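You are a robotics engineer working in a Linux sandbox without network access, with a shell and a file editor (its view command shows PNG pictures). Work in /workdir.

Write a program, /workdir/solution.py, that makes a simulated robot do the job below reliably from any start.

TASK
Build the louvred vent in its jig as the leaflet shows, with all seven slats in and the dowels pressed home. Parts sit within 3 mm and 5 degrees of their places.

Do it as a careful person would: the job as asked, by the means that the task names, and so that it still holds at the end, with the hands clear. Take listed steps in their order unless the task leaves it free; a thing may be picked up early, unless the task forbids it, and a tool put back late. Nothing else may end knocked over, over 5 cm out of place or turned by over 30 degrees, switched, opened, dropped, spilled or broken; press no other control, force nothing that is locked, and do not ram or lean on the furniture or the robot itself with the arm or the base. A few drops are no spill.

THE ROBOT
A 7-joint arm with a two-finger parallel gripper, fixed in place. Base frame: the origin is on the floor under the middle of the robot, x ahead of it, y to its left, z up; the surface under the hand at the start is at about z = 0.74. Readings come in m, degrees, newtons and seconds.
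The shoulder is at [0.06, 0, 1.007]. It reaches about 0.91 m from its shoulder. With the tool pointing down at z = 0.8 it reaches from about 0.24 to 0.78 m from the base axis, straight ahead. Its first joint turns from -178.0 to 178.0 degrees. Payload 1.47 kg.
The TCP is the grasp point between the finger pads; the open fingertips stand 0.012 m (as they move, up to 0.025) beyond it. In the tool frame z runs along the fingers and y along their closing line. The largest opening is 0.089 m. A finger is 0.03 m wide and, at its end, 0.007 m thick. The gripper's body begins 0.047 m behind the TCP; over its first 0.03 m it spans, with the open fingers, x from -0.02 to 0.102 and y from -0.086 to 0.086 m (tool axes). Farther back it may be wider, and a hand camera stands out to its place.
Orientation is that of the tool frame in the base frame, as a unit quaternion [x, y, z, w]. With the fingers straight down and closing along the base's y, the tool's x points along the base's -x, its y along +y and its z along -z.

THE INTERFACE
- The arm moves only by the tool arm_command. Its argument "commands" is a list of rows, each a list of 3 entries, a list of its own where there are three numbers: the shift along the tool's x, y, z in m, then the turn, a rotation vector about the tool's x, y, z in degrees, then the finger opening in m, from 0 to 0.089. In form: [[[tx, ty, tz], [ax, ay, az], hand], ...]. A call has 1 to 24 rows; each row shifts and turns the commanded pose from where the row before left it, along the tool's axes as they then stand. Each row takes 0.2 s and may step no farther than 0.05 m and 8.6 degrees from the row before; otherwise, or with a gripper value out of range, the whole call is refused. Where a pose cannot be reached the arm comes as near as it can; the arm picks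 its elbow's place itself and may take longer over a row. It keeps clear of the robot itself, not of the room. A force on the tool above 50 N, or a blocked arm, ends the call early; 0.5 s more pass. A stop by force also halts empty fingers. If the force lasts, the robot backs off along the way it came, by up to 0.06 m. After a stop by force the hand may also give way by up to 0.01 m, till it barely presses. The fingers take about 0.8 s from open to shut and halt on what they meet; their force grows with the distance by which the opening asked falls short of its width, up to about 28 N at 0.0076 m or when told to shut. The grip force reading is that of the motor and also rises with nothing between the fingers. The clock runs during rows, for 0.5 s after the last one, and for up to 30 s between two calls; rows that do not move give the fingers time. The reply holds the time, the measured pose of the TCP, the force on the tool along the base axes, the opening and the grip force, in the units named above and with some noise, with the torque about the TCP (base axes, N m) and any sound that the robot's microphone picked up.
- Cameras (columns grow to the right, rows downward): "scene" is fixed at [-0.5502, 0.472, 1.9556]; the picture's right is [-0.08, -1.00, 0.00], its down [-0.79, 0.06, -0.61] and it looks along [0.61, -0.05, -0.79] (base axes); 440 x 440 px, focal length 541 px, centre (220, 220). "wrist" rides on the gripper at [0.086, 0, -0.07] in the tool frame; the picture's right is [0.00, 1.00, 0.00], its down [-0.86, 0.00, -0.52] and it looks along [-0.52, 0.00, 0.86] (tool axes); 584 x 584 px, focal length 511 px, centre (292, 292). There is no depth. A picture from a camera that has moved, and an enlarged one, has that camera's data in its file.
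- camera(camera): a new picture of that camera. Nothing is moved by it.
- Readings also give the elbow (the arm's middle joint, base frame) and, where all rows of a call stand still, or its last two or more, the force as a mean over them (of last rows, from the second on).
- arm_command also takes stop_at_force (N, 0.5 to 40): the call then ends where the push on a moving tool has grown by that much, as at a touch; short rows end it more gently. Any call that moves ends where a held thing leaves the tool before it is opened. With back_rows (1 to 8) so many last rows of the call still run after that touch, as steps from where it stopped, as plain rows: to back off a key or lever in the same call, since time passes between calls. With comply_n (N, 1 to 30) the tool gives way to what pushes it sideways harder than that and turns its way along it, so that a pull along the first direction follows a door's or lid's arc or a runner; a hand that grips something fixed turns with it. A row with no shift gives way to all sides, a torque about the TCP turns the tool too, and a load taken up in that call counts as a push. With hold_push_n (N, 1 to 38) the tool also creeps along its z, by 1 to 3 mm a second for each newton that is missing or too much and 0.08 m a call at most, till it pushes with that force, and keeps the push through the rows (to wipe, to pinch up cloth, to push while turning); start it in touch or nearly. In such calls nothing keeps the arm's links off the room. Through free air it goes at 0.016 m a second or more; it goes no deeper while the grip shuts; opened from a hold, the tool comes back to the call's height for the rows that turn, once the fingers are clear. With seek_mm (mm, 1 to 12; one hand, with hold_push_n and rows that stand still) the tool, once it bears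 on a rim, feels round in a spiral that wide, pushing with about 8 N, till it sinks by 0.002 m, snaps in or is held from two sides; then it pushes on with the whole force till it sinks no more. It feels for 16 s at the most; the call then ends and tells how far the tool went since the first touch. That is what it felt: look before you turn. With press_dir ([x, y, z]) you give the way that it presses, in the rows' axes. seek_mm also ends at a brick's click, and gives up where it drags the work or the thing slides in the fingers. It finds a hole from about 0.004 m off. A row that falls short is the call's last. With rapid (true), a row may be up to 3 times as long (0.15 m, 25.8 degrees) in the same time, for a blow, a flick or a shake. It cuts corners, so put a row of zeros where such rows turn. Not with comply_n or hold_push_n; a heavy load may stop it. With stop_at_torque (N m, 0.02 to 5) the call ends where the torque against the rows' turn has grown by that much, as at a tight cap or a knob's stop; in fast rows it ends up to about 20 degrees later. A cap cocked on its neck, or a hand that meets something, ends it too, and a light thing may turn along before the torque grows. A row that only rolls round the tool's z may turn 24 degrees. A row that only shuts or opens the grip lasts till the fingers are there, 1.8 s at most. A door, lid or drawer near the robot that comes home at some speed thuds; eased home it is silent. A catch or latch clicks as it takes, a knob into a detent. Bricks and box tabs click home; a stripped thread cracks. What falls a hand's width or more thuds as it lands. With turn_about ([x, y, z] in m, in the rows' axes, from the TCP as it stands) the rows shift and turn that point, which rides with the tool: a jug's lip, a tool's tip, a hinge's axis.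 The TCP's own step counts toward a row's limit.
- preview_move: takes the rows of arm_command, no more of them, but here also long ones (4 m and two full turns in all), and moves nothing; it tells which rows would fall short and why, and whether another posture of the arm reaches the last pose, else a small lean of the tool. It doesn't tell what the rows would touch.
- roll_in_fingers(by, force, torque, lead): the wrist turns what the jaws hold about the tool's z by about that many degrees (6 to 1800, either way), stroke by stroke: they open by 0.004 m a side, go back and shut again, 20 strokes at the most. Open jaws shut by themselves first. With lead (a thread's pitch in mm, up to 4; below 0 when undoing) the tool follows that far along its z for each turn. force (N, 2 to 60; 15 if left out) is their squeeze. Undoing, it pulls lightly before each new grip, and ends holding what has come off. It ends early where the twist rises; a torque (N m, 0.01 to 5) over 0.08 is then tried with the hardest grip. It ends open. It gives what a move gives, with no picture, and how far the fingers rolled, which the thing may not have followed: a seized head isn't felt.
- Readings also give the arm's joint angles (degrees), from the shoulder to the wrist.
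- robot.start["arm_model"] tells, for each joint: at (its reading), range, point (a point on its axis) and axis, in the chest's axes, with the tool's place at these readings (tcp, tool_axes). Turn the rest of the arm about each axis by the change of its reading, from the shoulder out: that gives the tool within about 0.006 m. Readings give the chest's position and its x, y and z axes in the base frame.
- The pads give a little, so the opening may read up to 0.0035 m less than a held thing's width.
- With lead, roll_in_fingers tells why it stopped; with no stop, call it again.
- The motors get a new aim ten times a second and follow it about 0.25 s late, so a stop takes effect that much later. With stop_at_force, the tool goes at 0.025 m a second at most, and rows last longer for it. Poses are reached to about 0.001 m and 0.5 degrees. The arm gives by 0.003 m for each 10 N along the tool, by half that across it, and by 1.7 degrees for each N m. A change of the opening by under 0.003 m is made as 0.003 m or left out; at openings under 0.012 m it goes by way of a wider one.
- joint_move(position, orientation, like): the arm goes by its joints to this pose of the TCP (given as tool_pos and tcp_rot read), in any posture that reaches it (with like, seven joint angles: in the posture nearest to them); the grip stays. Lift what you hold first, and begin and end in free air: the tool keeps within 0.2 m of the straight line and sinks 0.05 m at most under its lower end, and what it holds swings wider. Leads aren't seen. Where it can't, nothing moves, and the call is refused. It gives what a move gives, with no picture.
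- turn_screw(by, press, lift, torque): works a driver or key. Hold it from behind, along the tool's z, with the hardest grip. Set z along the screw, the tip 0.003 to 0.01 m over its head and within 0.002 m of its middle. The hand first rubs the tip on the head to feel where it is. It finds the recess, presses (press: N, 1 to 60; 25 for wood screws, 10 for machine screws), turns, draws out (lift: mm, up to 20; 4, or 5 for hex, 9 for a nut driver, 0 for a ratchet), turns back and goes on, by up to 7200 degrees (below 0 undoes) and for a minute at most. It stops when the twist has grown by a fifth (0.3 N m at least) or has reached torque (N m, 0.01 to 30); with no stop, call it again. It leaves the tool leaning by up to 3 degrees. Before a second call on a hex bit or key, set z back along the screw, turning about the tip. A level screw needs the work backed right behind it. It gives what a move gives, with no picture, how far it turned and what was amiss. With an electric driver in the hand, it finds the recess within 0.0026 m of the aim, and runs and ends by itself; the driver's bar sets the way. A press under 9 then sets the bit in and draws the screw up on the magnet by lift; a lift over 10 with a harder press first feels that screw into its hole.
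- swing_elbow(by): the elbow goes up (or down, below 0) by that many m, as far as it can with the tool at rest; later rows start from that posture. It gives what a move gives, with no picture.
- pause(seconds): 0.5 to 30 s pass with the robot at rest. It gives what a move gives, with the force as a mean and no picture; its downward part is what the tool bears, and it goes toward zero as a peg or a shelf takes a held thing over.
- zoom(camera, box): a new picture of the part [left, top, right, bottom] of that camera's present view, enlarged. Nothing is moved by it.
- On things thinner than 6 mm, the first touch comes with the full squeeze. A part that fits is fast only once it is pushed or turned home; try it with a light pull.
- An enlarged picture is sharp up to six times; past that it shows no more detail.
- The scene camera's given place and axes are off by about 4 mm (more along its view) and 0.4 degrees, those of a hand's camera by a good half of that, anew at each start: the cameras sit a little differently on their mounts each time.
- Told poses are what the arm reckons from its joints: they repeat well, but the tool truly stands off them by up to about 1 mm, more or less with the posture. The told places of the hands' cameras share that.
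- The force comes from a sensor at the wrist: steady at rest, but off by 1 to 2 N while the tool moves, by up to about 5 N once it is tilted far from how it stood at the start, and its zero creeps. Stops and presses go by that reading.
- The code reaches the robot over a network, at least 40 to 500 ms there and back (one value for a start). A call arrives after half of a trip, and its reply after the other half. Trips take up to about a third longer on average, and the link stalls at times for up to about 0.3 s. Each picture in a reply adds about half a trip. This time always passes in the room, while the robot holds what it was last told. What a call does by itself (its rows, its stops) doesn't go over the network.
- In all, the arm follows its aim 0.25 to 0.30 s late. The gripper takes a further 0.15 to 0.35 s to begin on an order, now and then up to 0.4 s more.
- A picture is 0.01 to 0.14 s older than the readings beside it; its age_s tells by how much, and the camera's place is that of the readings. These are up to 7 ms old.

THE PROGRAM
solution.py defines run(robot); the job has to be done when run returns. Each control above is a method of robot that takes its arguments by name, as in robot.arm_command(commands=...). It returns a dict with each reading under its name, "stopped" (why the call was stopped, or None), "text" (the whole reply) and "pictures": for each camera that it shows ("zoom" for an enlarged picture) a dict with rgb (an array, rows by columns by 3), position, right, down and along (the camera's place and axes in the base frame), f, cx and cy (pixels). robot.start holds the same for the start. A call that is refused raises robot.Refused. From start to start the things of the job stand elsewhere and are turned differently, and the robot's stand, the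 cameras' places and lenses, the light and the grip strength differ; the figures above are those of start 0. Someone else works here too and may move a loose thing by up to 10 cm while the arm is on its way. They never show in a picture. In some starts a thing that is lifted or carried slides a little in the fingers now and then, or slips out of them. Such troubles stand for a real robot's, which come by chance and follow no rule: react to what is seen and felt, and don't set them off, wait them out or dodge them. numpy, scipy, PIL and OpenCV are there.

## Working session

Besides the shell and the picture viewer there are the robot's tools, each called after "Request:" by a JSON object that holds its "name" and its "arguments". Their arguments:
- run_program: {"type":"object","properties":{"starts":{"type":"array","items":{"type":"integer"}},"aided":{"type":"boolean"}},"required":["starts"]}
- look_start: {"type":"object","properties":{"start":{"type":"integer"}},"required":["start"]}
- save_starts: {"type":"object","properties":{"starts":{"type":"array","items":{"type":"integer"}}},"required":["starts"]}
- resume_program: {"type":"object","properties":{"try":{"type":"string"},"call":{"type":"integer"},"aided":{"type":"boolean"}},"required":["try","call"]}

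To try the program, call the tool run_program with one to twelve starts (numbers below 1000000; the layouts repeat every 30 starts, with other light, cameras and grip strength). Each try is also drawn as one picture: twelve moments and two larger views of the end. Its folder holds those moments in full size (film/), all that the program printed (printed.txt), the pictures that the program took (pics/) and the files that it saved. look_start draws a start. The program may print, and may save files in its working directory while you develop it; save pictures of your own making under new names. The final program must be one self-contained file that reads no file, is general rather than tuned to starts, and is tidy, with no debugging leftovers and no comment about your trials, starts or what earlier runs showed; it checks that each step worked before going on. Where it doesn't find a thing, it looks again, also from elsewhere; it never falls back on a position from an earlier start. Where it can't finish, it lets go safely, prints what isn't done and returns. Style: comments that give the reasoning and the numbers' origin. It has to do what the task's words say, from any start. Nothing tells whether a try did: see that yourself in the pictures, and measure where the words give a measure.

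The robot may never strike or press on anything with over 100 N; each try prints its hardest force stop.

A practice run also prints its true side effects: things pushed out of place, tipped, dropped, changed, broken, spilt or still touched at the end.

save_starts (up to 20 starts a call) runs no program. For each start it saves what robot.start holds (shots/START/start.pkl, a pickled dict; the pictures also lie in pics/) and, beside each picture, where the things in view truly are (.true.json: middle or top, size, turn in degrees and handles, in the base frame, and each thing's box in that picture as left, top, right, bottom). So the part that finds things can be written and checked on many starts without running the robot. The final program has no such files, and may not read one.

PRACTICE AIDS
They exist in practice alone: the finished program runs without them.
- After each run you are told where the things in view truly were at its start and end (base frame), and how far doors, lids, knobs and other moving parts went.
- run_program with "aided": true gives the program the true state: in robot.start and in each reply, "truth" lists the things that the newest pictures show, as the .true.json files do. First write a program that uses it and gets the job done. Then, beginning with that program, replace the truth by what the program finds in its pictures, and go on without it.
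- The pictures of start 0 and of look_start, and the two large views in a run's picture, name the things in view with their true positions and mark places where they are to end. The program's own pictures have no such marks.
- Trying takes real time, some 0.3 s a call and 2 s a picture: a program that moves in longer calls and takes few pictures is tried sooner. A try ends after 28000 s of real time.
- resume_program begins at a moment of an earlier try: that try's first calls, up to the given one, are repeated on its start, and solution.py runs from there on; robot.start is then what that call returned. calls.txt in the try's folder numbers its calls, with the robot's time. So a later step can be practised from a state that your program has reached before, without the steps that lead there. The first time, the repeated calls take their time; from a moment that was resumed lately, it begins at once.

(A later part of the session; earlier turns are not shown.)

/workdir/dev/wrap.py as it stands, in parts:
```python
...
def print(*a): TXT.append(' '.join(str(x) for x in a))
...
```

Request:
{"name": "run_program", "arguments": {"starts": [0,4,8,5], "aided": true}}

```text
start 0: the program ran to its end; ended at 1708 s after 895 calls; force stops 0; side effects: none; picture: runs/025_start0/film.png
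truly, at the start (base frame, m): jamb middle [0.227, 0.441, 0.763], turned -137.0 degrees; end rail middle [0.417, 0.106, 0.763], turned 55.0 degrees; cover strip middle [0.097, 0.594, 0.747], turned -137.0 degrees; jamb middle [0.265, 0.621, 0.763], turned 56.0 degrees; end rail middle [0.543, -0.032, 0.763], turned 167.0 degrees; cover strip middle [0.114, 0.751, 0.747], turned 45.0 degrees; slat middle [0.626, 0.286, 0.773], turned -45.0 degrees; slat middle [0.605, 0.263, 0.773], turned -45.0 degrees; slat middle [0.581, 0.244, 0.773], turned -45.0 degrees; slat middle [0.56, 0.221, 0.773], turned -45.0 degrees; slat middle [0.54, 0.197, 0.773], turned -45.0 degrees; slat middle [0.515, 0.178, 0.773], turned -45.0 degrees; slat middle [0.494, 0.155, 0.773], turned -45.0 degrees; dowel middle [0.357, 0.192, 0.745], turned 132.0 degrees; dowel middle [0.696, 0.191, 0.745], turned -138.0 degrees; dowel middle [0.744, 0.023, 0.745], turned 51.0 degrees
truly, at the end (base frame, m): jamb middle [0.288, 0.419, 0.775], turned -135.0 degrees; end rail middle [0.254, 0.268, 0.775], turned 45.0 degrees; cover strip middle [0.097, 0.594, 0.747], turned -137.0 degrees; jamb middle [0.404, 0.302, 0.775], turned -135.0 degrees; end rail middle [0.439, 0.453, 0.775], turned -135.0 degrees; cover strip middle [0.114, 0.751, 0.747], turned 45.0 degrees; slat middle [0.626, 0.286, 0.773], turned -45.0 degrees; slat middle [0.605, 0.263, 0.773], turned -45.0 degrees; slat middle [0.581, 0.244, 0.773], turned -45.0 degrees; slat middle [0.56, 0.221, 0.773], turned -45.0 degrees; slat middle [0.54, 0.197, 0.773], turned -45.0 degrees; slat middle [0.515, 0.178, 0.773], turned -45.0 degrees; slat middle [0.494, 0.155, 0.773], turned -45.0 degrees; dowel middle [0.36, 0.496, 0.797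], turned -142.0 degrees; dowel middle [0.481, 0.374, 0.797], turned -105.0 degrees; dowel middle [0.212, 0.347, 0.797], turned -165.0 degrees
TROUBLE dowel does not go in call 379 w 0.01 [343.6 214.6 839.2 -45.2]; TROUBLE dowel does not go in call 493 w 0.01 [343.7 213.1 839.9 -45.1]; TROUBLE dowel does not go in call 606 w 0.01 [343.7 214.5 838.9 -45.5]; TROUBLE dowel does not go in call 808 w 0.01 [491.7 361.2 839.2 -45.3]; END call 895 t 1706.7 real 1843

start 4: the program ran to its end; ended at 739 s after 389 calls; force stops 0; side effects: none; picture: runs/025_start4/film.png
truly, at the start (base frame, m): jamb middle [0.217, 0.429, 0.763], turned -138.0 degrees; end rail middle [0.413, 0.074, 0.763], turned 44.0 degrees; cover strip middle [0.099, 0.558, 0.747], turned 46.0 degrees; jamb middle [0.214, 0.517, 0.763], turned -128.0 degrees; end rail middle [0.503, 0.043, 0.763], turned 43.0 degrees; cover strip middle [0.189, 0.741, 0.747], turned 47.0 degrees; slat middle [0.608, 0.277, 0.773], turned -37.0 degrees; slat middle [0.591, 0.251, 0.773], turned -37.0 degrees; slat middle [0.569, 0.229, 0.773], turned -37.0 degrees; slat middle [0.552, 0.203, 0.773], turned -37.0 degrees; slat middle [0.535, 0.177, 0.773], turned -37.0 degrees; slat middle [0.513, 0.155, 0.773], turned -37.0 degrees; slat middle [0.496, 0.129, 0.773], turned -37.0 degrees; dowel middle [0.698, 0.405, 0.745], turned -32.0 degrees; dowel middle [0.395, 0.155, 0.745], turned 80.0 degrees; dowel middle [0.361, 0.069, 0.745], turned -109.0 degrees
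truly, at the end (base frame, m): jamb middle [0.288, 0.418, 0.775], turned -135.0 degrees; end rail middle [0.254, 0.268, 0.775], turned 45.0 degrees; cover strip middle [0.099, 0.558, 0.747], turned 46.0 degrees; jamb middle [0.405, 0.303, 0.775], turned -135.0 degrees; end rail middle [0.439, 0.453, 0.775], turned 45.0 degrees; cover strip middle [0.189, 0.741, 0.747], turned 47.0 degrees; slat middle [0.608, 0.277, 0.773], turned -37.0 degrees; slat middle [0.591, 0.251, 0.773], turned -37.0 degrees; slat middle [0.569, 0.229, 0.773], turned -37.0 degrees; slat middle [0.552, 0.203, 0.773], turned -37.0 degrees; slat middle [0.535, 0.177, 0.773], turned -37.0 degrees; slat middle [0.513, 0.155, 0.773], turned -37.0 degrees; slat middle [0.496, 0.129, 0.773], turned -37.0 degrees; dowel middle [0.36, 0.495, 0.797], turned 47.0 degrees; dowel middle [0.481, 0.375, 0.797], turned 78.0 degrees; dowel middle [0.333, 0.226, 0.797], turned 39.0 degrees
END call 389 t 738.0 real 794

start 8: the program ran to its end; ended at 1331 s after 815 calls; force stops 0; side effects: louvre dowel1 on the floor; picture: runs/025_start8/film.png
truly, at the start (base frame, m): jamb middle [0.228, 0.526, 0.763], turned -133.0 degrees; end rail middle [0.616, 0.026, 0.763], turned 42.0 degrees; cover strip middle [0.133, 0.586, 0.747], turned 47.0 degrees; jamb middle [0.195, 0.563, 0.763], turned -135.0 degrees; end rail middle [0.491, 0.204, 0.763], turned 32.0 degrees; cover strip middle [0.105, 0.737, 0.747], turned -131.0 degrees; slat middle [0.718, 0.343, 0.773], turned -46.0 degrees; slat middle [0.697, 0.32, 0.773], turned -46.0 degrees; slat middle [0.672, 0.302, 0.773], turned -46.0 degrees; slat middle [0.651, 0.279, 0.773], turned -46.0 degrees; slat middle [0.63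, 0.256, 0.773], turned -46.0 degrees; slat middle [0.605, 0.237, 0.773], turned -46.0 degrees; slat middle [0.584, 0.215, 0.773], turned -46.0 degrees; dowel middle [0.382, 0.168, 0.745], turned 6.0 degrees; dowel middle [0.475, 0.105, 0.745], turned 167.0 degrees; dowel middle [0.574, 0.379, 0.745], turned -3.0 degrees
truly, at the end (base frame, m): jamb middle [0.324, 0.454, 0.775], turned -135.0 degrees; end rail middle [0.475, 0.488, 0.775], turned 45.0 degrees; cover strip middle [0.133, 0.586, 0.747], turned 47.0 degrees; jamb middle [0.439, 0.338, 0.775], turned -135.0 degrees; end rail middle [0.289, 0.303, 0.775], turned 45.0 degrees; cover strip middle [0.105, 0.737, 0.747], turned -131.0 degrees; slat middle [0.718, 0.343, 0.773], turned -46.0 degrees; slat middle [0.697, 0.32, 0.773], turned -46.0 degrees; slat middle [0.672, 0.302, 0.773], turned -46.0 degrees; slat middle [0.651, 0.279, 0.773], turned -46.0 degrees; slat middle [0.63, 0.256, 0.773], turned -46.0 degrees; slat middle [0.605, 0.237, 0.773], turned -46.0 degrees; slat middle [0.584, 0.215, 0.773], turned -46.0 degrees; dowel middle [0.464, 0.156, 0.745], turned 15.0 degrees; dowel middle [0.844, 0.189, 0.745], turned 119.0 degrees; dowel block middle [0.679, 0.134, 0.75], turned -45.0 degrees
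TROUBLE dowel does not go in call 196 w 0.0101 [235.4 393.2 839.7 135.; TROUBLE the part slipped out of the fingers call 240 w 0.0 [380.3 146.; TROUBLE dowel does not go in call 453 w 0.0101 [382.6 541.2 838.8 135.; TROUBLE dowel does not go in call 585 w 0.0101 [384.3 541.3 839.2 135.; TROUBLE dowel does not go in call 714 w 0.0101 [384.4 541.7 839.1 135.; TROUBLE the part slipped out of the fingers call 772 w 0.0 [453.4 189.; Not done 12; END call 815 t 1330.4 real 1441

start 5: the program ran to its end; ended at 1641 s after 1079 calls; force stops 0; side effects: none; picture: runs/025_start5/film.png
truly, at the start (base frame, m): jamb middle [0.112, 0.541, 0.763], turned -131.0 degrees; end rail middle [0.38, 0.104, 0.763], turned -142.0 degrees; cover strip middle [0.03, 0.631, 0.747], turned 45.0 degrees; jamb middle [0.069, 0.59, 0.763], turned -137.0 degrees; end rail middle [0.421, 0.166, 0.763], turned 52.0 degrees; cover strip middle [-0.012, 0.705, 0.747], turned 55.0 degrees; slat middle [0.607, 0.358, 0.773], turned -65.0 degrees; slat middle [0.579, 0.343, 0.773], turned -65.0 degrees; slat middle [0.55, 0.333, 0.773], turned -65.0 degrees; slat middle [0.523, 0.318, 0.773], turned -65.0 degrees; slat middle [0.496, 0.303, 0.773], turned -65.0 degrees; slat middle [0.466, 0.293, 0.773], turned -65.0 degrees; slat middle [0.439, 0.278, 0.773], turned -65.0 degrees; dowel middle [0.529, 0.036, 0.745], turned 99.0 degrees; dowel middle [0.62, 0.122, 0.745], turned -63.0 degrees; dowel middle [0.352, 0.25, 0.745], turned -19.0 degrees
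truly, at the end (base frame, m): jamb middle [0.218, 0.49, 0.775], turned -135.0 degrees; end rail middle [0.183, 0.339, 0.775], turned -135.0 degrees; cover strip middle [0.03, 0.631, 0.747], turned 45.0 degrees; jamb middle [0.334, 0.374, 0.775], turned -135.0 degrees; end rail middle [0.368, 0.525, 0.775], turned 45.0 degrees; cover strip middle [-0.012, 0.705, 0.747], turned 55.0 degrees; slat middle [0.607, 0.358, 0.773], turned -65.0 degrees; slat middle [0.579, 0.343, 0.773], turned -65.0 degrees; slat middle [0.55, 0.333, 0.773], turned -65.0 degrees; slat middle [0.523, 0.318, 0.773], turned -65.0 degrees; slat middle [0.496, 0.303, 0.773], turned -65.0 degrees; slat middle [0.466, 0.293, 0.773], turned -65.0 degrees; slat middle [0.439, 0.278, 0.773], turned -65.0 degrees; dowel middle [0.379, 0.27, 0.745], turned -167.0 degrees
TROUBLE the part slipped out of the fingers call 78 w 0.0 [374.5 121.4; TROUBLE dowel does not go in call 319 w 0.0101 [279.  578.7 838.6 134.; TROUBLE dowel does not go in call 509 w 0.0101 [274.2 284.5 838.9 -45.; TROUBLE dowel does not go in call 705 w 0.0097 [398.3 456.6 838.3 134.; TROUBLE dowel does not go in call 826 w 0.0101 [399.1 456.6 837.8 134.; TROUBLE dowel does not go in call 937 w 0.0097 [398.4 456.2 838.5 134.; TROUBLE dowel does not go in call 1050 w 0.0097 [399.3 456.6 838.7 134; Not done 14; END call 1079 t 1640.9 real 1903
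```

```bash
cd /workdir && for s in 0 4 8 5; do echo "=== $s"; grep -E "^  DW|STEP 1[1-4]|TROUBLE" runs/025_start$s/log.txt | grep -vE "DW end|DW off -?[25]" | cut -c1-130 | head -42; done
```

```text
=== 0
STEP 11 dowel (1, -1) call 119 t 281.7 real 266
  DW sunk 1.2 hold [ 0.08  0.   -0.62  0.    0.3   0.  ]
  DW lifted dowel true-believed [1.2 0.2 1.1] tilt 90 yaw 89
  DW hover dowel true-believed [ 0.9 -0.9 -0.4] tilt 179 yaw 61 jamb [-0.1  0.1 -0.1] yaw 0.2
  DW drift [ 0.3  0.4 -0.5]
  DW off 0 end [ 0.1 -0.2 17.6] felt [-0.6  0.1  3.2]
STEP 12 dowel (1, 1) call 199 t 422.3 real 427
  DW sunk 0.1 hold [ 0.07 -0.   -0.08 -0.    0.01 -0.  ]
  DW lifted dowel true-believed [-1.   0.8 -0.3] tilt 90 yaw -180
  DW sunk 1.2 hold [ 0.43  0.   -0.25 -0.   -0.   -0.  ]
  DW lifted dowel true-believed [0.9 0.1 1.1] tilt 89 yaw -91
  DW hover dowel true-believed [ 0.7 -0.2  0.2] tilt 1 yaw -96 jamb [-0.2 -0.1 -0.1] yaw 0.1
  DW drift [-0.2 -0.3 -0.6]
  DW off 0 end [-0.2 -0.2 11.9] felt [0.6 0.9 3.5]
STEP 13 dowel (-1, -1) call 272 t 569.7 real 598
  DW sunk 0.0 hold [ 0.44 -0.   -0.46  0.    0.    0.  ]
  DW lifted dowel true-believed [-0.8  0.5  0.7] tilt 90 yaw -90
  DW sunk 1.2 hold [ 0.51  0.   -0.24  0.    0.12  0.  ]
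  DW lifted dowel true-believed [1.9 0.1 2. ] tilt 90 yaw -91
  DW hover dowel true-believed [ 0.6 -0.2 -0.1] tilt 1 yaw -95 jamb [ 0.8  0.4 -0.1] yaw 0.4
  DW drift [ 1.   0.2 -0.7]
  DW off 0 end [-0.4 -0.3 12. ] felt [-0.6 -0.7  4. ]
TROUBLE dowel does not go in call 379 w 0.01 [343.6 214.6 839.2 -45.2]
  DW sunk 1.0 hold [ 0.4   0.   -0.55 -0.   -0.11 -0.  ]
  DW lifted dowel true-believed [1.6 1.3 1.8] tilt 89 yaw -98
  DW hover dowel true-believed [ 0.8  0.3 -1. ] tilt 1 yaw -169 jamb [ 0.8 -1.  -0.1] yaw 0.4
  DW drift [ 1.7 -0.8 -0.5]
  DW off 0 end [-0.8 -0.2 12.4] felt [-0.4 -0.6  3.9]
TROUBLE dowel does not go in call 493 w 0.01 [343.7 213.1 839.9 -45.1]
  DW sunk 1.2 hold [ 0.39  0.   -0.5  -0.   -0.08  0.  ]
  DW lifted dowel true-believed [2.1 0.  0.8] tilt 90 yaw -90
  DW hover dowel true-believed [-0.8  0.2 -0.6] tilt 0 yaw -162 jamb [ 0.1 -0.3 -0.1] yaw 0.4
  DW drift [ 0.9 -0.8 -0.8]
  DW off 0 end [-0.1 -0.2 12.3] felt [-0.3  0.3  3.6]
TROUBLE dowel does not go in call 606 w 0.01 [343.7 214.5 838.9 -45.5]
  DW sunk 1.5 hold [ 0.27  0.   -0.59  0.   -0.15 -0.  ]
  DW lifted dowel true-believed [2.  1.  2.9] tilt 90 yaw 135
  DW hover dowel true-believed [ 1.9 -0.  -0.1] tilt 1 yaw 179 jamb [ 0.1 -0.3 -0.1] yaw 0.4
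  DW drift [ 1.2 -0.9 -0.7]
  DW off 0 end [ 0.2 -0.1 18.5] felt [-0.4  0.1  3.3]
STEP 14 dowel (-1, 1) call 708 t 1357.7 real 1404
  DW sunk -0.1 hold [ 0.41 -0.   -0.51  0.   -0.09  0.  ]
=== 4
STEP 11 dowel (1, -1) call 102 t 237.3 real 211
  DW sunk 0.3 hold [ 0.66  0.    0.1   0.   -0.19 -0.  ]
  DW lifted dowel true-believed [ 0.7 -0.5  1. ] tilt 90 yaw 90
  DW hover dowel true-believed [ 1.4 -0.1 -0.3] tilt 180 yaw 90 jamb [ 1.4 -0.9  0.7] yaw 0.0
  DW drift [ 0.8 -0.6  0.5]
  DW off 0 end [-0.2 -0.4 11.5] felt [-0.6  0.7  3.9]
STEP 12 dowel (1, 1) call 154 t 323.8 real 313
  DW sunk 1.2 hold [ 0.26  0.   -0.56  0.    0.08  0.  ]
  DW lifted dowel true-believed [ 1.9 -0.1  2. ] tilt 90 yaw -90
  DW hover dowel true-believed [ 1.7 -1.1 -0.5] tilt 0 yaw -88 jamb [ 1.7 -1.   0.7] yaw 0.1
  DW drift [ 0.1 -0.3  0.1]
  DW off 0 end [-1.3  0.3 12.4] felt [-0.4  0.3  3.2]
STEP 13 dowel (-1, -1) call 241 t 464.5 real 497
  DW sunk -0.1 hold [-0.45 -0.   -0.36  0.   -0.01 -0.  ]
  DW lifted dowel true-believed [-1.2 -1.   0.8] tilt 90 yaw -90
  DW sunk 0.7 hold [ 0.8   0.    0.21  0.    0.11 -0.  ]
  DW lifted dowel true-believed [-0.2  1.2  1.4] tilt 91 yaw 89
  DW hover dowel true-believed [0.7 1.4 1.5] tilt 179 yaw 84 jamb [-1.2  1.1  0.7] yaw -0.0
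  DW drift [-0.4 -0.4 -0.3]
  DW off 0 end [-1.3 -0.1 11.7] felt [-0.7 -0.8  3.7]
STEP 14 dowel (-1, 1) call 314 t 602.2 real 638
  DW sunk 0.6 hold [ 0.17 -0.   -0.26 -0.    0.05 -0.  ]
  DW lifted dowel true-believed [0.9 0.8 1.3] tilt 90 yaw 90
  DW sunk 0.7 hold [ 0.53  0.   -0.08 -0.   -0.04 -0.  ]
  DW lifted dowel true-believed [0.3 1.  2.4] tilt 90 yaw 89
  DW hover dowel true-believed [0.7 0.6 1.3] tilt 180 yaw 123 jamb [-1.   1.6  0.7] yaw -0.0
  DW drift [-0.5  0.2 -0.5]
  DW off 0 end [-1.6  0.2 11.7] felt [-0.   0.4  3.8]
=== 8
STEP 11 dowel (1, -1) call 110 t 227.8 real 208
  DW sunk 0.9 hold [-0.49  0.    0.95 -0.    0.21  0.  ]
  DW lifted dowel true-believed [ 1.  -0.2  1. ] tilt 90 yaw -91
  DW hover dowel true-believed [ 1.7 -0.4  0.2] tilt 1 yaw -97 jamb [ 0.2 -0.6 -0.1] yaw -0.1
  DW drift [-0.1 -0.7 -0.3]
  DW off 0 end [ 1.1 -0.2 17.3] felt [-0.6  0.4  5.5]
TROUBLE dowel does not go in call 196 w 0.0101 [235.4 393.2 839.7 135. ]
  DW sunk 0.8 hold [ 0.14  0.   -0.93 -0.    0.08 -0.  ]
  DW lifted dowel true-believed [ 1.5 -0.4  1.1] tilt 90 yaw -90
TROUBLE the part slipped out of the fingers call 240 w 0.0 [380.3 146.  853.5  96.4]
  DW sunk 0.9 hold [ 0.23  0.   -0.51 -0.    0.1  -0.  ]
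  DW lifted dowel true-believed [ 1.  -0.1  0.5] tilt 90 yaw 90
  DW hover dowel true-believed [ 0.5 -0.6 -1.2] tilt 180 yaw 79 jamb [ 0.2 -0.6 -0.1] yaw -0.1
  DW drift [-0.1 -0.8 -0.1]
  DW off 0 end [-0.9  0.4 11.8] felt [0.4 0.8 4.9]
STEP 12 dowel (1, 1) call 341 t 593.0 real 631
  DW sunk -0.1 hold [-0.89 -0.   -0.25 -0.    0.08 -0.  ]
  DW lifted dowel true-believed [ 0.  -0.6 -0.5] tilt 90 yaw -90
  DW sunk 0.7 hold [ 0.39  0.   -0.45 -0.    0.    0.  ]
  DW lifted dowel true-believed [ 1.3 -0.5  0.9] tilt 90 yaw -90
  DW hover dowel true-believed [ 0.7 -0.9 -0.5] tilt 0 yaw -88 jamb [ 0.6 -0.5 -0.1] yaw -0.1
  DW drift [ 0.1 -0.3 -0.4]
  DW off 0 end [-0.5  0.1 12.4] felt [-0.2  0.1  4. ]
TROUBLE dowel does not go in call 453 w 0.0101 [382.6 541.2 838.8 135.2]
  DW sunk 0.7 hold [ 0.38  0.   -0.25 -0.    0.25 -0.  ]
  DW lifted dowel true-believed [ 1.3 -0.3  0.4] tilt 90 yaw -90
  DW hover dowel true-believed [ 0.5 -0.7 -0.1] tilt 0 yaw -91 jamb [ 0.6 -0.5 -0.1] yaw -0.1
  DW drift [-0.2 -0.3 -0.3]
  DW off 0 end [-1.   0.2 12. ] felt [ 0.9 -1.1  3.5]
TROUBLE dowel does not go in call 585 w 0.0101 [384.3 541.3 839.2 135.2]
  DW sunk 0.5 hold [ 0.47  0.   -0.56  0.   -0.31 -0.  ]
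  DW lifted dowel true-believed [ 0.6 -0.4 -0.2] tilt 90 yaw -90
  DW hover dowel true-believed [-0.6 -0.5 -0.6] tilt 0 yaw -93 jamb [-0.8 -0.5 -0.1] yaw -0.1
  DW drift [-0.5 -0.4 -0.4]
  DW off 0 end [ 0.  -0.4 12.8] felt [ 0.1 -0.1  3.6]
TROUBLE dowel does not go in call 714 w 0.0101 [384.4 541.7 839.1 135.2]
  DW sunk 0.6 hold [ 0.23  0.   -0.79  0.    0.   -0.  ]
  DW lifted dowel true-believed [ 1.2 -0.3  1. ] tilt 90 yaw -91
TROUBLE the part slipped out of the fingers call 772 w 0.0 [453.4 189.4 853.4 105.4]
=== 5
TROUBLE the part slipped out of the fingers call 78 w 0.0 [374.5 121.4 874.2 128. ]
STEP 11 dowel (1, -1) call 140 t 274.6 real 263
  DW sunk 0.7 hold [-0.1   0.   -1.22 -0.   -0.08 -0.  ]
  DW lifted dowel true-believed [1.  0.6 1.1] tilt 90 yaw -88
  DW hover dowel true-believed [ 0.   0.3 -0.3] tilt 2 yaw -88 jamb [0.4 1.1 0. ] yaw 0.3
  DW drift [ 0.9  0.6 -0.1]
  DW off 0 end [-0.  -0.2 17.6] felt [ 0.1 -0.1  4.6]
STEP 12 dowel (1, 1) call 220 t 380.5 real 396
  DW sunk -0.3 hold [-0.51 -0.   -0.35  0.    0.04 -0.  ]
  DW lifted dowel true-believed [ 0.  -0.3 -0.1] tilt 90 yaw 91
  DW sunk 0.6 hold [ 0.65  0.    0.09  0.   -0.14  0.  ]
  DW lifted dowel true-believed [-0.3  0.1  1.7] tilt 90 yaw -91
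  DW hover dowel true-believed [0.4 0.1 0.2] tilt 0 yaw -93 jamb [0.2 0.8 0. ] yaw 0.3
  DW drift [ 0.4  0.3 -1.1]
  DW off 0 end [-1.1  1.2 12.6] felt [-0.5 -0.1  3.9]
TROUBLE dowel does not go in call 319 w 0.0101 [279.  578.7 838.6 134.9]
  DW sunk 0.9 hold [ 0.49  0.   -0.13  0.   -0.13 -0.  ]
  DW lifted dowel true-believed [0.4 0.7 1.6] tilt 90 yaw -91
  DW hover dowel true-believed [ 0.9 -0.4  0.6] tilt 1 yaw -96 jamb [0.2 0.8 0. ] yaw 0.3
  DW drift [ 0.4  0.9 -0.9]
  DW off 0 end [-0.6  0.  12. ] felt [-0.   1.   3.6]
STEP 13 dowel (-1, -1) call 406 t 664.1 real 735
  DW sunk -0.2 hold [-0.08 -0.   -0.37 -0.    0.23  0.  ]
  DW lifted dowel true-believed [-1.   0.1  0.1] tilt 90 yaw 90
  DW sunk 0.8 hold [ 0.42  0.   -0.17 -0.    0.07 -0.  ]
  DW lifted dowel true-believed [-0.2  0.2  1.3] tilt 90 yaw 89
  DW hover dowel true-believed [ 0.5 -0.5  0.8] tilt 180 yaw 88 jamb [-0.1 -0.2  0. ] yaw 0.4
  DW drift [ 1.4 -0.2 -1.4]
  DW off 0 end [-0.9 -0.3 12.3] felt [0.6 0.3 4.5]
TROUBLE dowel does not go in call 509 w 0.0101 [274.2 284.5 838.9 -45.4]
  DW sunk 0.7 hold [ 0.87  0.   -0.1   0.    0.06 -0.  ]
  DW lifted dowel true-believed [-0.3  0.1  0.3] tilt 90 yaw 89
  DW hover dowel true-believed [-0.4 -0.1  0.5] tilt 179 yaw 84 jamb [-0.1 -1.6  0. ] yaw 0.4
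  DW drift [ 0.3 -0.9 -0.8]
  DW off 0 end [ 0.3  0.2 11.6] felt [-0.3 -0.8  4.3]
STEP 14 dowel (-1, 1) call 593 t 951.0 real 1011
  DW sunk -0.3 hold [ 1.13 -0.   -0.56 -0.    0.03  0.  ]
  DW lifted dowel true-believed [-2.8  0.4  0.3] tilt 90 yaw -90
  DW sunk 0.7 hold [ 0.41  0.   -0.5  -0.    0.02  0.  ]
  DW lifted dowel true-believed [0.3 0.8 1.6] tilt 90 yaw -91
  DW hover dowel true-believed [0.8 0.3 0.6] tilt 1 yaw -104 jamb [-0.2  1.   0. ] yaw 0.3
  DW drift [ 0.9  0.4 -0.9]
```

```bash
cd /workdir && cat > dev/d3.py <<'EOF'
import re,glob,sys,numpy as np
np.set_printoptions(precision=2,suppress=True,linewidth=200)
nums=lambda s:np.array([float(x) for x in re.findall(r'-?\d+\.?\d*(?:e-?\d+)?',s)])
R=[]
for d in sorted(glob.glob('/workdir/runs/%03d_start*'%int(sys.argv[1]))):
    for l in open(d+'/log.txt'):
        if l.startswith('STEP'): step=int(l.split()[1])
        if l.startswith('  DW sunk'): sunk=nums(l)[0]
        if l.startswith('  DW drift'): dr=nums(l); tries=[]; done=False
        if l.startswith('  DW off'):
            v=nums(l); tries.append((v[0],v[3]))
            if v[3]<13.8 and not done:
                done=True; R.append([int(d.split('start')[1]),step,sunk,*dr,v[1]+v[4]*.2,v[2]+v[5]*.2,v[3],len(tries)])
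R=np.array(R); print(R)
x=R[:,6]+R[:,3]; y=R[:,7]+R[:,4]
print('x',x.mean(),x.std(),'rel drift',R[:,6].mean(),R[:,6].std(),'y',y.mean(),y.std(),'rel drift',R[:,7].mean(),R[:,7].std())
A=np.c_[np.ones(len(R)),R[:,2],R[:,3],R[:,5]]; c=np.linalg.lstsq(A,x,rcond=None)[0]; print(c,(A@c-x).std())
EOF
python dev/d3.py 25; awk '/STEP 11/,/STEP 12/' runs/025_start0/log.txt | grep DW | cut -c1-120 | sed -n 5,50p
```

```text
[[ 0.   11.    1.2   0.3   0.4  -0.5  -2.44  0.4  11.9   3.  ]
 [ 0.   12.    1.2  -0.2  -0.3  -0.6  -0.08 -0.02 11.9   1.  ]
 [ 0.   13.    1.2   1.    0.2  -0.7  -0.52 -0.44 12.    1.  ]
 [ 0.   13.    1.    1.7  -0.8  -0.5  -0.88 -0.32 12.4   1.  ]
 [ 0.   13.    1.2   0.9  -0.8  -0.8  -0.16 -0.14 12.3   1.  ]
 [ 0.   13.    1.5   1.2  -0.9  -0.7  -2.38  0.28 12.    3.  ]
 [ 0.   14.    1.2   0.1  -0.2  -0.4  -1.14 -0.3  12.3   1.  ]
 [ 0.   14.    1.3  -0.2  -0.1  -0.4  -0.84 -0.44 12.    1.  ]
 [ 4.   11.    0.3   0.8  -0.6   0.5  -0.32 -0.26 11.5   1.  ]
 [ 4.   12.    1.2   0.1  -0.3   0.1  -1.38  0.36 12.4   1.  ]
 [ 4.   13.    0.7  -0.4  -0.4  -0.3  -1.44 -0.26 11.7   1.  ]
 [ 4.   14.    0.7  -0.5   0.2  -0.5  -1.6   0.28 11.7   1.  ]
 [ 5.   11.    0.7   0.9   0.6  -0.1  -2.18  0.42 11.7   3.  ]
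 [ 5.   12.    0.6   0.4   0.3  -1.1  -1.2   1.18 12.6   1.  ]
 [ 5.   12.    0.9   0.4   0.9  -0.9  -0.6   0.2  12.    1.  ]
 [ 5.   13.    0.8   1.4  -0.2  -1.4  -0.78 -0.24 12.3   1.  ]
 [ 5.   13.    0.7   0.3  -0.9  -0.8   0.24  0.04 11.6   1.  ]
 [ 5.   14.    0.7   0.9   0.4  -0.9  -1.2   0.02 12.3   1.  ]
 [ 5.   14.    0.7   0.9   0.3  -0.8  -1.2   0.16 12.1   1.  ]
 [ 5.   14.    0.7   0.8  -0.1  -0.5  -2.04 -0.12 12.4   3.  ]
 [ 5.   14.    0.9   0.9   0.1  -0.6  -2.66  0.42 12.1   3.  ]
 [ 8.   11.    0.9  -0.1  -0.7  -0.3  -2.08 -0.42 12.1   3.  ]
 [ 8.   11.    0.9  -0.1  -0.8  -0.1  -0.82  0.56 11.8   1.  ]
 [ 8.   12.    0.7   0.1  -0.3  -0.4  -0.54  0.12 12.4   1.  ]
 [ 8.   12.    0.7  -0.2  -0.3  -0.3  -0.82 -0.02 12.    1.  ]
 [ 8.   12.    0.5  -0.5  -0.4  -0.4   0.02 -0.42 12.8   1.  ]]
x -0.6976923076923077 0.91030556024763 rel drift -1.1169230769230771 0.7894436659921643 y -0.14076923076923079 0.7059631886073375 rel drift 0.04 0.37752228665745935
[-0.7  -0.56  0.74 -0.36] 0.7553985837088061
    DW step 0 at [-0.  0. 21.] felt [0. 0. 0.]
    DW step 4 at [ 0.1 -0.2 17.6] felt [-0.4 -0.3  1.7]
    DW step 5 at [ 0.1 -0.2 17.6] felt [-0.6  0.3  3.4]
    DW step 6 at [ 0.1 -0.2 17.6] felt [-0.6  0.1  3.3]
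    DW step 7 at [ 0.1 -0.2 17.6] felt [0.7 0.6 5.4]
    DW step 8 at [ 0.1 -0.2 17.6] felt [-0.6  0.1  3.2]
  DW off 0 end [ 0.1 -0.2 17.6] felt [-0.6  0.1  3.2]
  DW end dowel true-believed [ 0.7 -0.7 -0.1] tilt 180 yaw 61 jamb [-0.1  0.1 -0.1] yaw 0.2
    DW step 0 at [ 3.   0.1 21. ] felt [0. 0. 0.]
    DW step 4 at [ 3.  -0.3 17.5] felt [ 0.2 -0.1  2.2]
    DW step 5 at [ 3.1 -0.2 17.5] felt [ 0.1 -0.4  2.4]
    DW step 6 at [ 3.1 -0.2 17.4] felt [-0.1  0.1  3. ]
    DW step 7 at [ 3.3 -0.3 17.3] felt [-0.3  0.7  6.3]
    DW step 8 at [ 3.1 -0.1 17.5] felt [ 0.3 -0.8  3.5]
    DW step 9 at [ 3.2 -0.  17.4] felt [-0.2 -0.4  2.8]
    DW step 10 at [ 3.2 -0.2 17.4] felt [0.5 1.5 6.6]
    DW step 11 at [ 3.2 -0.3 17.4] felt [-0.2  0.1  3.6]
  DW off 2.7 end [ 3.2 -0.3 17.4] felt [-0.2  0.1  3.6]
  DW end dowel true-believed [ 0.6 -0.6  0.2] tilt 179 yaw 61 jamb [-0.1  0.1 -0.1] yaw 0.2
    DW step 0 at [-2.5 -0.3 21.4] felt [0. 0. 0.]
    DW step 4 at [-2.4 -0.3 17.5] felt [0.1 0.  0. ]
    DW step 6 at [-2.4 -0.3 15.8] felt [0.1 0.1 1. ]
    DW step 8 at [-2.8  0.1 13.4] felt [0.1 0.2 1.6]
    DW step 9 at [-2.7  0.  13. ] felt [-0.4 -0.   2.4]
    DW step 10 at [-2.6  0.2 12.9] felt [-0.4  0.1  2.9]
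    DW step 11 at [-2.6  0.2 12.8] felt [-0.5  0.1  2.8]
    DW step 12 at [-2.5  0.1 11.9] felt [0.3 1.5 3.8]
  DW off -2.7 end [-2.5  0.1 11.9] felt [0.3 1.5 3.8]
  DW end dowel true-believed [ 1.5 -0.3 -0.2] tilt 179 yaw 61 jamb [-0.1  0.1 -0.1] yaw 0.2
```

```bash
cd /workdir && for r in 021_start8 025_start8 025_start5; do echo == $r; grep -E "STOCK|slipped|picked (dowel|end)|set down|JIG" runs/$r/log.txt | sed -E "s/\('(slat|cover strip|slat block|dowel block|left jamb|right jamb)',[^)]*\),? ?//g" | cut -c1-220 | grep -B2 -A1 slipped; done; grep -A3 "^24[01] \|^77[12] " runs/025_start8/calls.txt | head; grep -B3 "left the tool" runs/025_start8/log.txt | grep -v TEXT | cut -c1-150
```

```text
== 021_start8
STOCK [('dowel', 843, 189, 745, -152), ('dowel', 572, 379, 745, 86), ('dowel', 463, 48, 745, 82)] [487.9 599.1 744.6  30.5]
  picked dowel grip [-20.48   0.    22.06 155.88   0.    90.  ] cost 0.0 w 0.0101
TROUBLE the part slipped out of the fingers call 486 w 0.0 [463.4 130.4 861.2  92.3]
STOCK [('dowel', 842, 189, 745, -152), ('dowel', 573, 379, 745, 87), ('dowel', 448, 112, 745, 134)] [487.9 599.1 744.7  30.5]
== 025_start8
STOCK [('dowel', 378, 166, 745, 96), ('dowel', 573, 378, 745, 87), ('dowel', 843, 189, 745, -152), ('dowel', 474, 105, 745, 77)] [488.1 599.  744.6  30.5]
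  picked dowel grip [-20.48   0.    22.06 155.88   0.    90.  ] cost 0.0 w 0.0101
TROUBLE the part slipped out of the fingers call 240 w 0.0 [380.3 146.  853.5  96.4]
STOCK [('dowel', 843, 189, 745, -152), ('dowel', 573, 379, 745, 87), ('dowel', 474, 105, 745, 77)] [487.9 599.1 744.7  30.5]
--
STOCK [('dowel', 843, 189, 745, -152), ('dowel', 448, 208, 745, 106)] [488.1 599.  744.6  30.5]
  picked dowel grip [-20.48   0.    22.06 155.88   0.    90.  ] cost 0.0 w 0.0101
TROUBLE the part slipped out of the fingers call 772 w 0.0 [453.4 189.4 853.4 105.4]
STOCK [('dowel', 843, 189, 745, -152), ('dowel', 463, 156, 745, 105)] [488.1 599.  744.3  30.5]
== 025_start5
STOCK [('end rail', 422, 167, 763, 142), ('end rail', 381, 105, 763, 128), ('dowel', 621, 123, 745, -154), ('dowel', 352, 251, 745, 69), ('dowel', 529, 37, 745, -173), ('dowel', 274, 233, 745, -166)] [351.7 709.7 744.4  
  picked end rail grip [ -1.35   0.    23.41 178.46   0.    23.49] cost 0.0 w 0.0181
TROUBLE the part slipped out of the fingers call 78 w 0.0 [374.5 121.4 874.2 128. ]
STOCK [('end rail', 421, 167, 763, 142), ('end rail', 380, 106, 763, 127), ('dowel', 621, 123, 745, -155), ('dowel', 352, 251, 745, 69), ('dowel', 528, 36, 745, -173), ('dowel', 274, 233, 745, -166)] [351.8 709.7 744.3  
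240 427.1 s arm_command
241 427.2 s camera
242 427.5 s camera
243 428.5 s arm_command
244 430.2 s arm_command
--
771 1263.9 s camera
772 1265.3 s arm_command
773 1265.5 s camera
774 1265.7 s camera
  picked dowel grip [-20.48   0.    22.06 155.88   0.    90.  ] cost 0.0 w 0.0101
  DW sunk 0.8 hold [ 0.14  0.   -0.93 -0.    0.08 -0.  ]
  DW lifted dowel true-believed [ 1.5 -0.4  1.1] tilt 90 yaw -90
    call 240 t 427.1 F [1.5, -0.1, 0.5] M [-0.06, 0.1, 0.18] w 0.0 stopped in row 4: the held thing left the tool; the commanded pose is 
--
  picked dowel grip [-20.48   0.    22.06 155.88   0.    90.  ] cost 0.0 w 0.0101
  DW sunk 0.6 hold [ 0.23  0.   -0.79  0.    0.   -0.  ]
  DW lifted dowel true-believed [ 1.2 -0.3  1. ] tilt 90 yaw -91
    call 772 t 1265.3 F [1.9, -0.5, 1.6] M [-0.17, 0.1, 0.21] w 0.0 stopped in row 4: the held thing left the tool; the commanded pose is 
```

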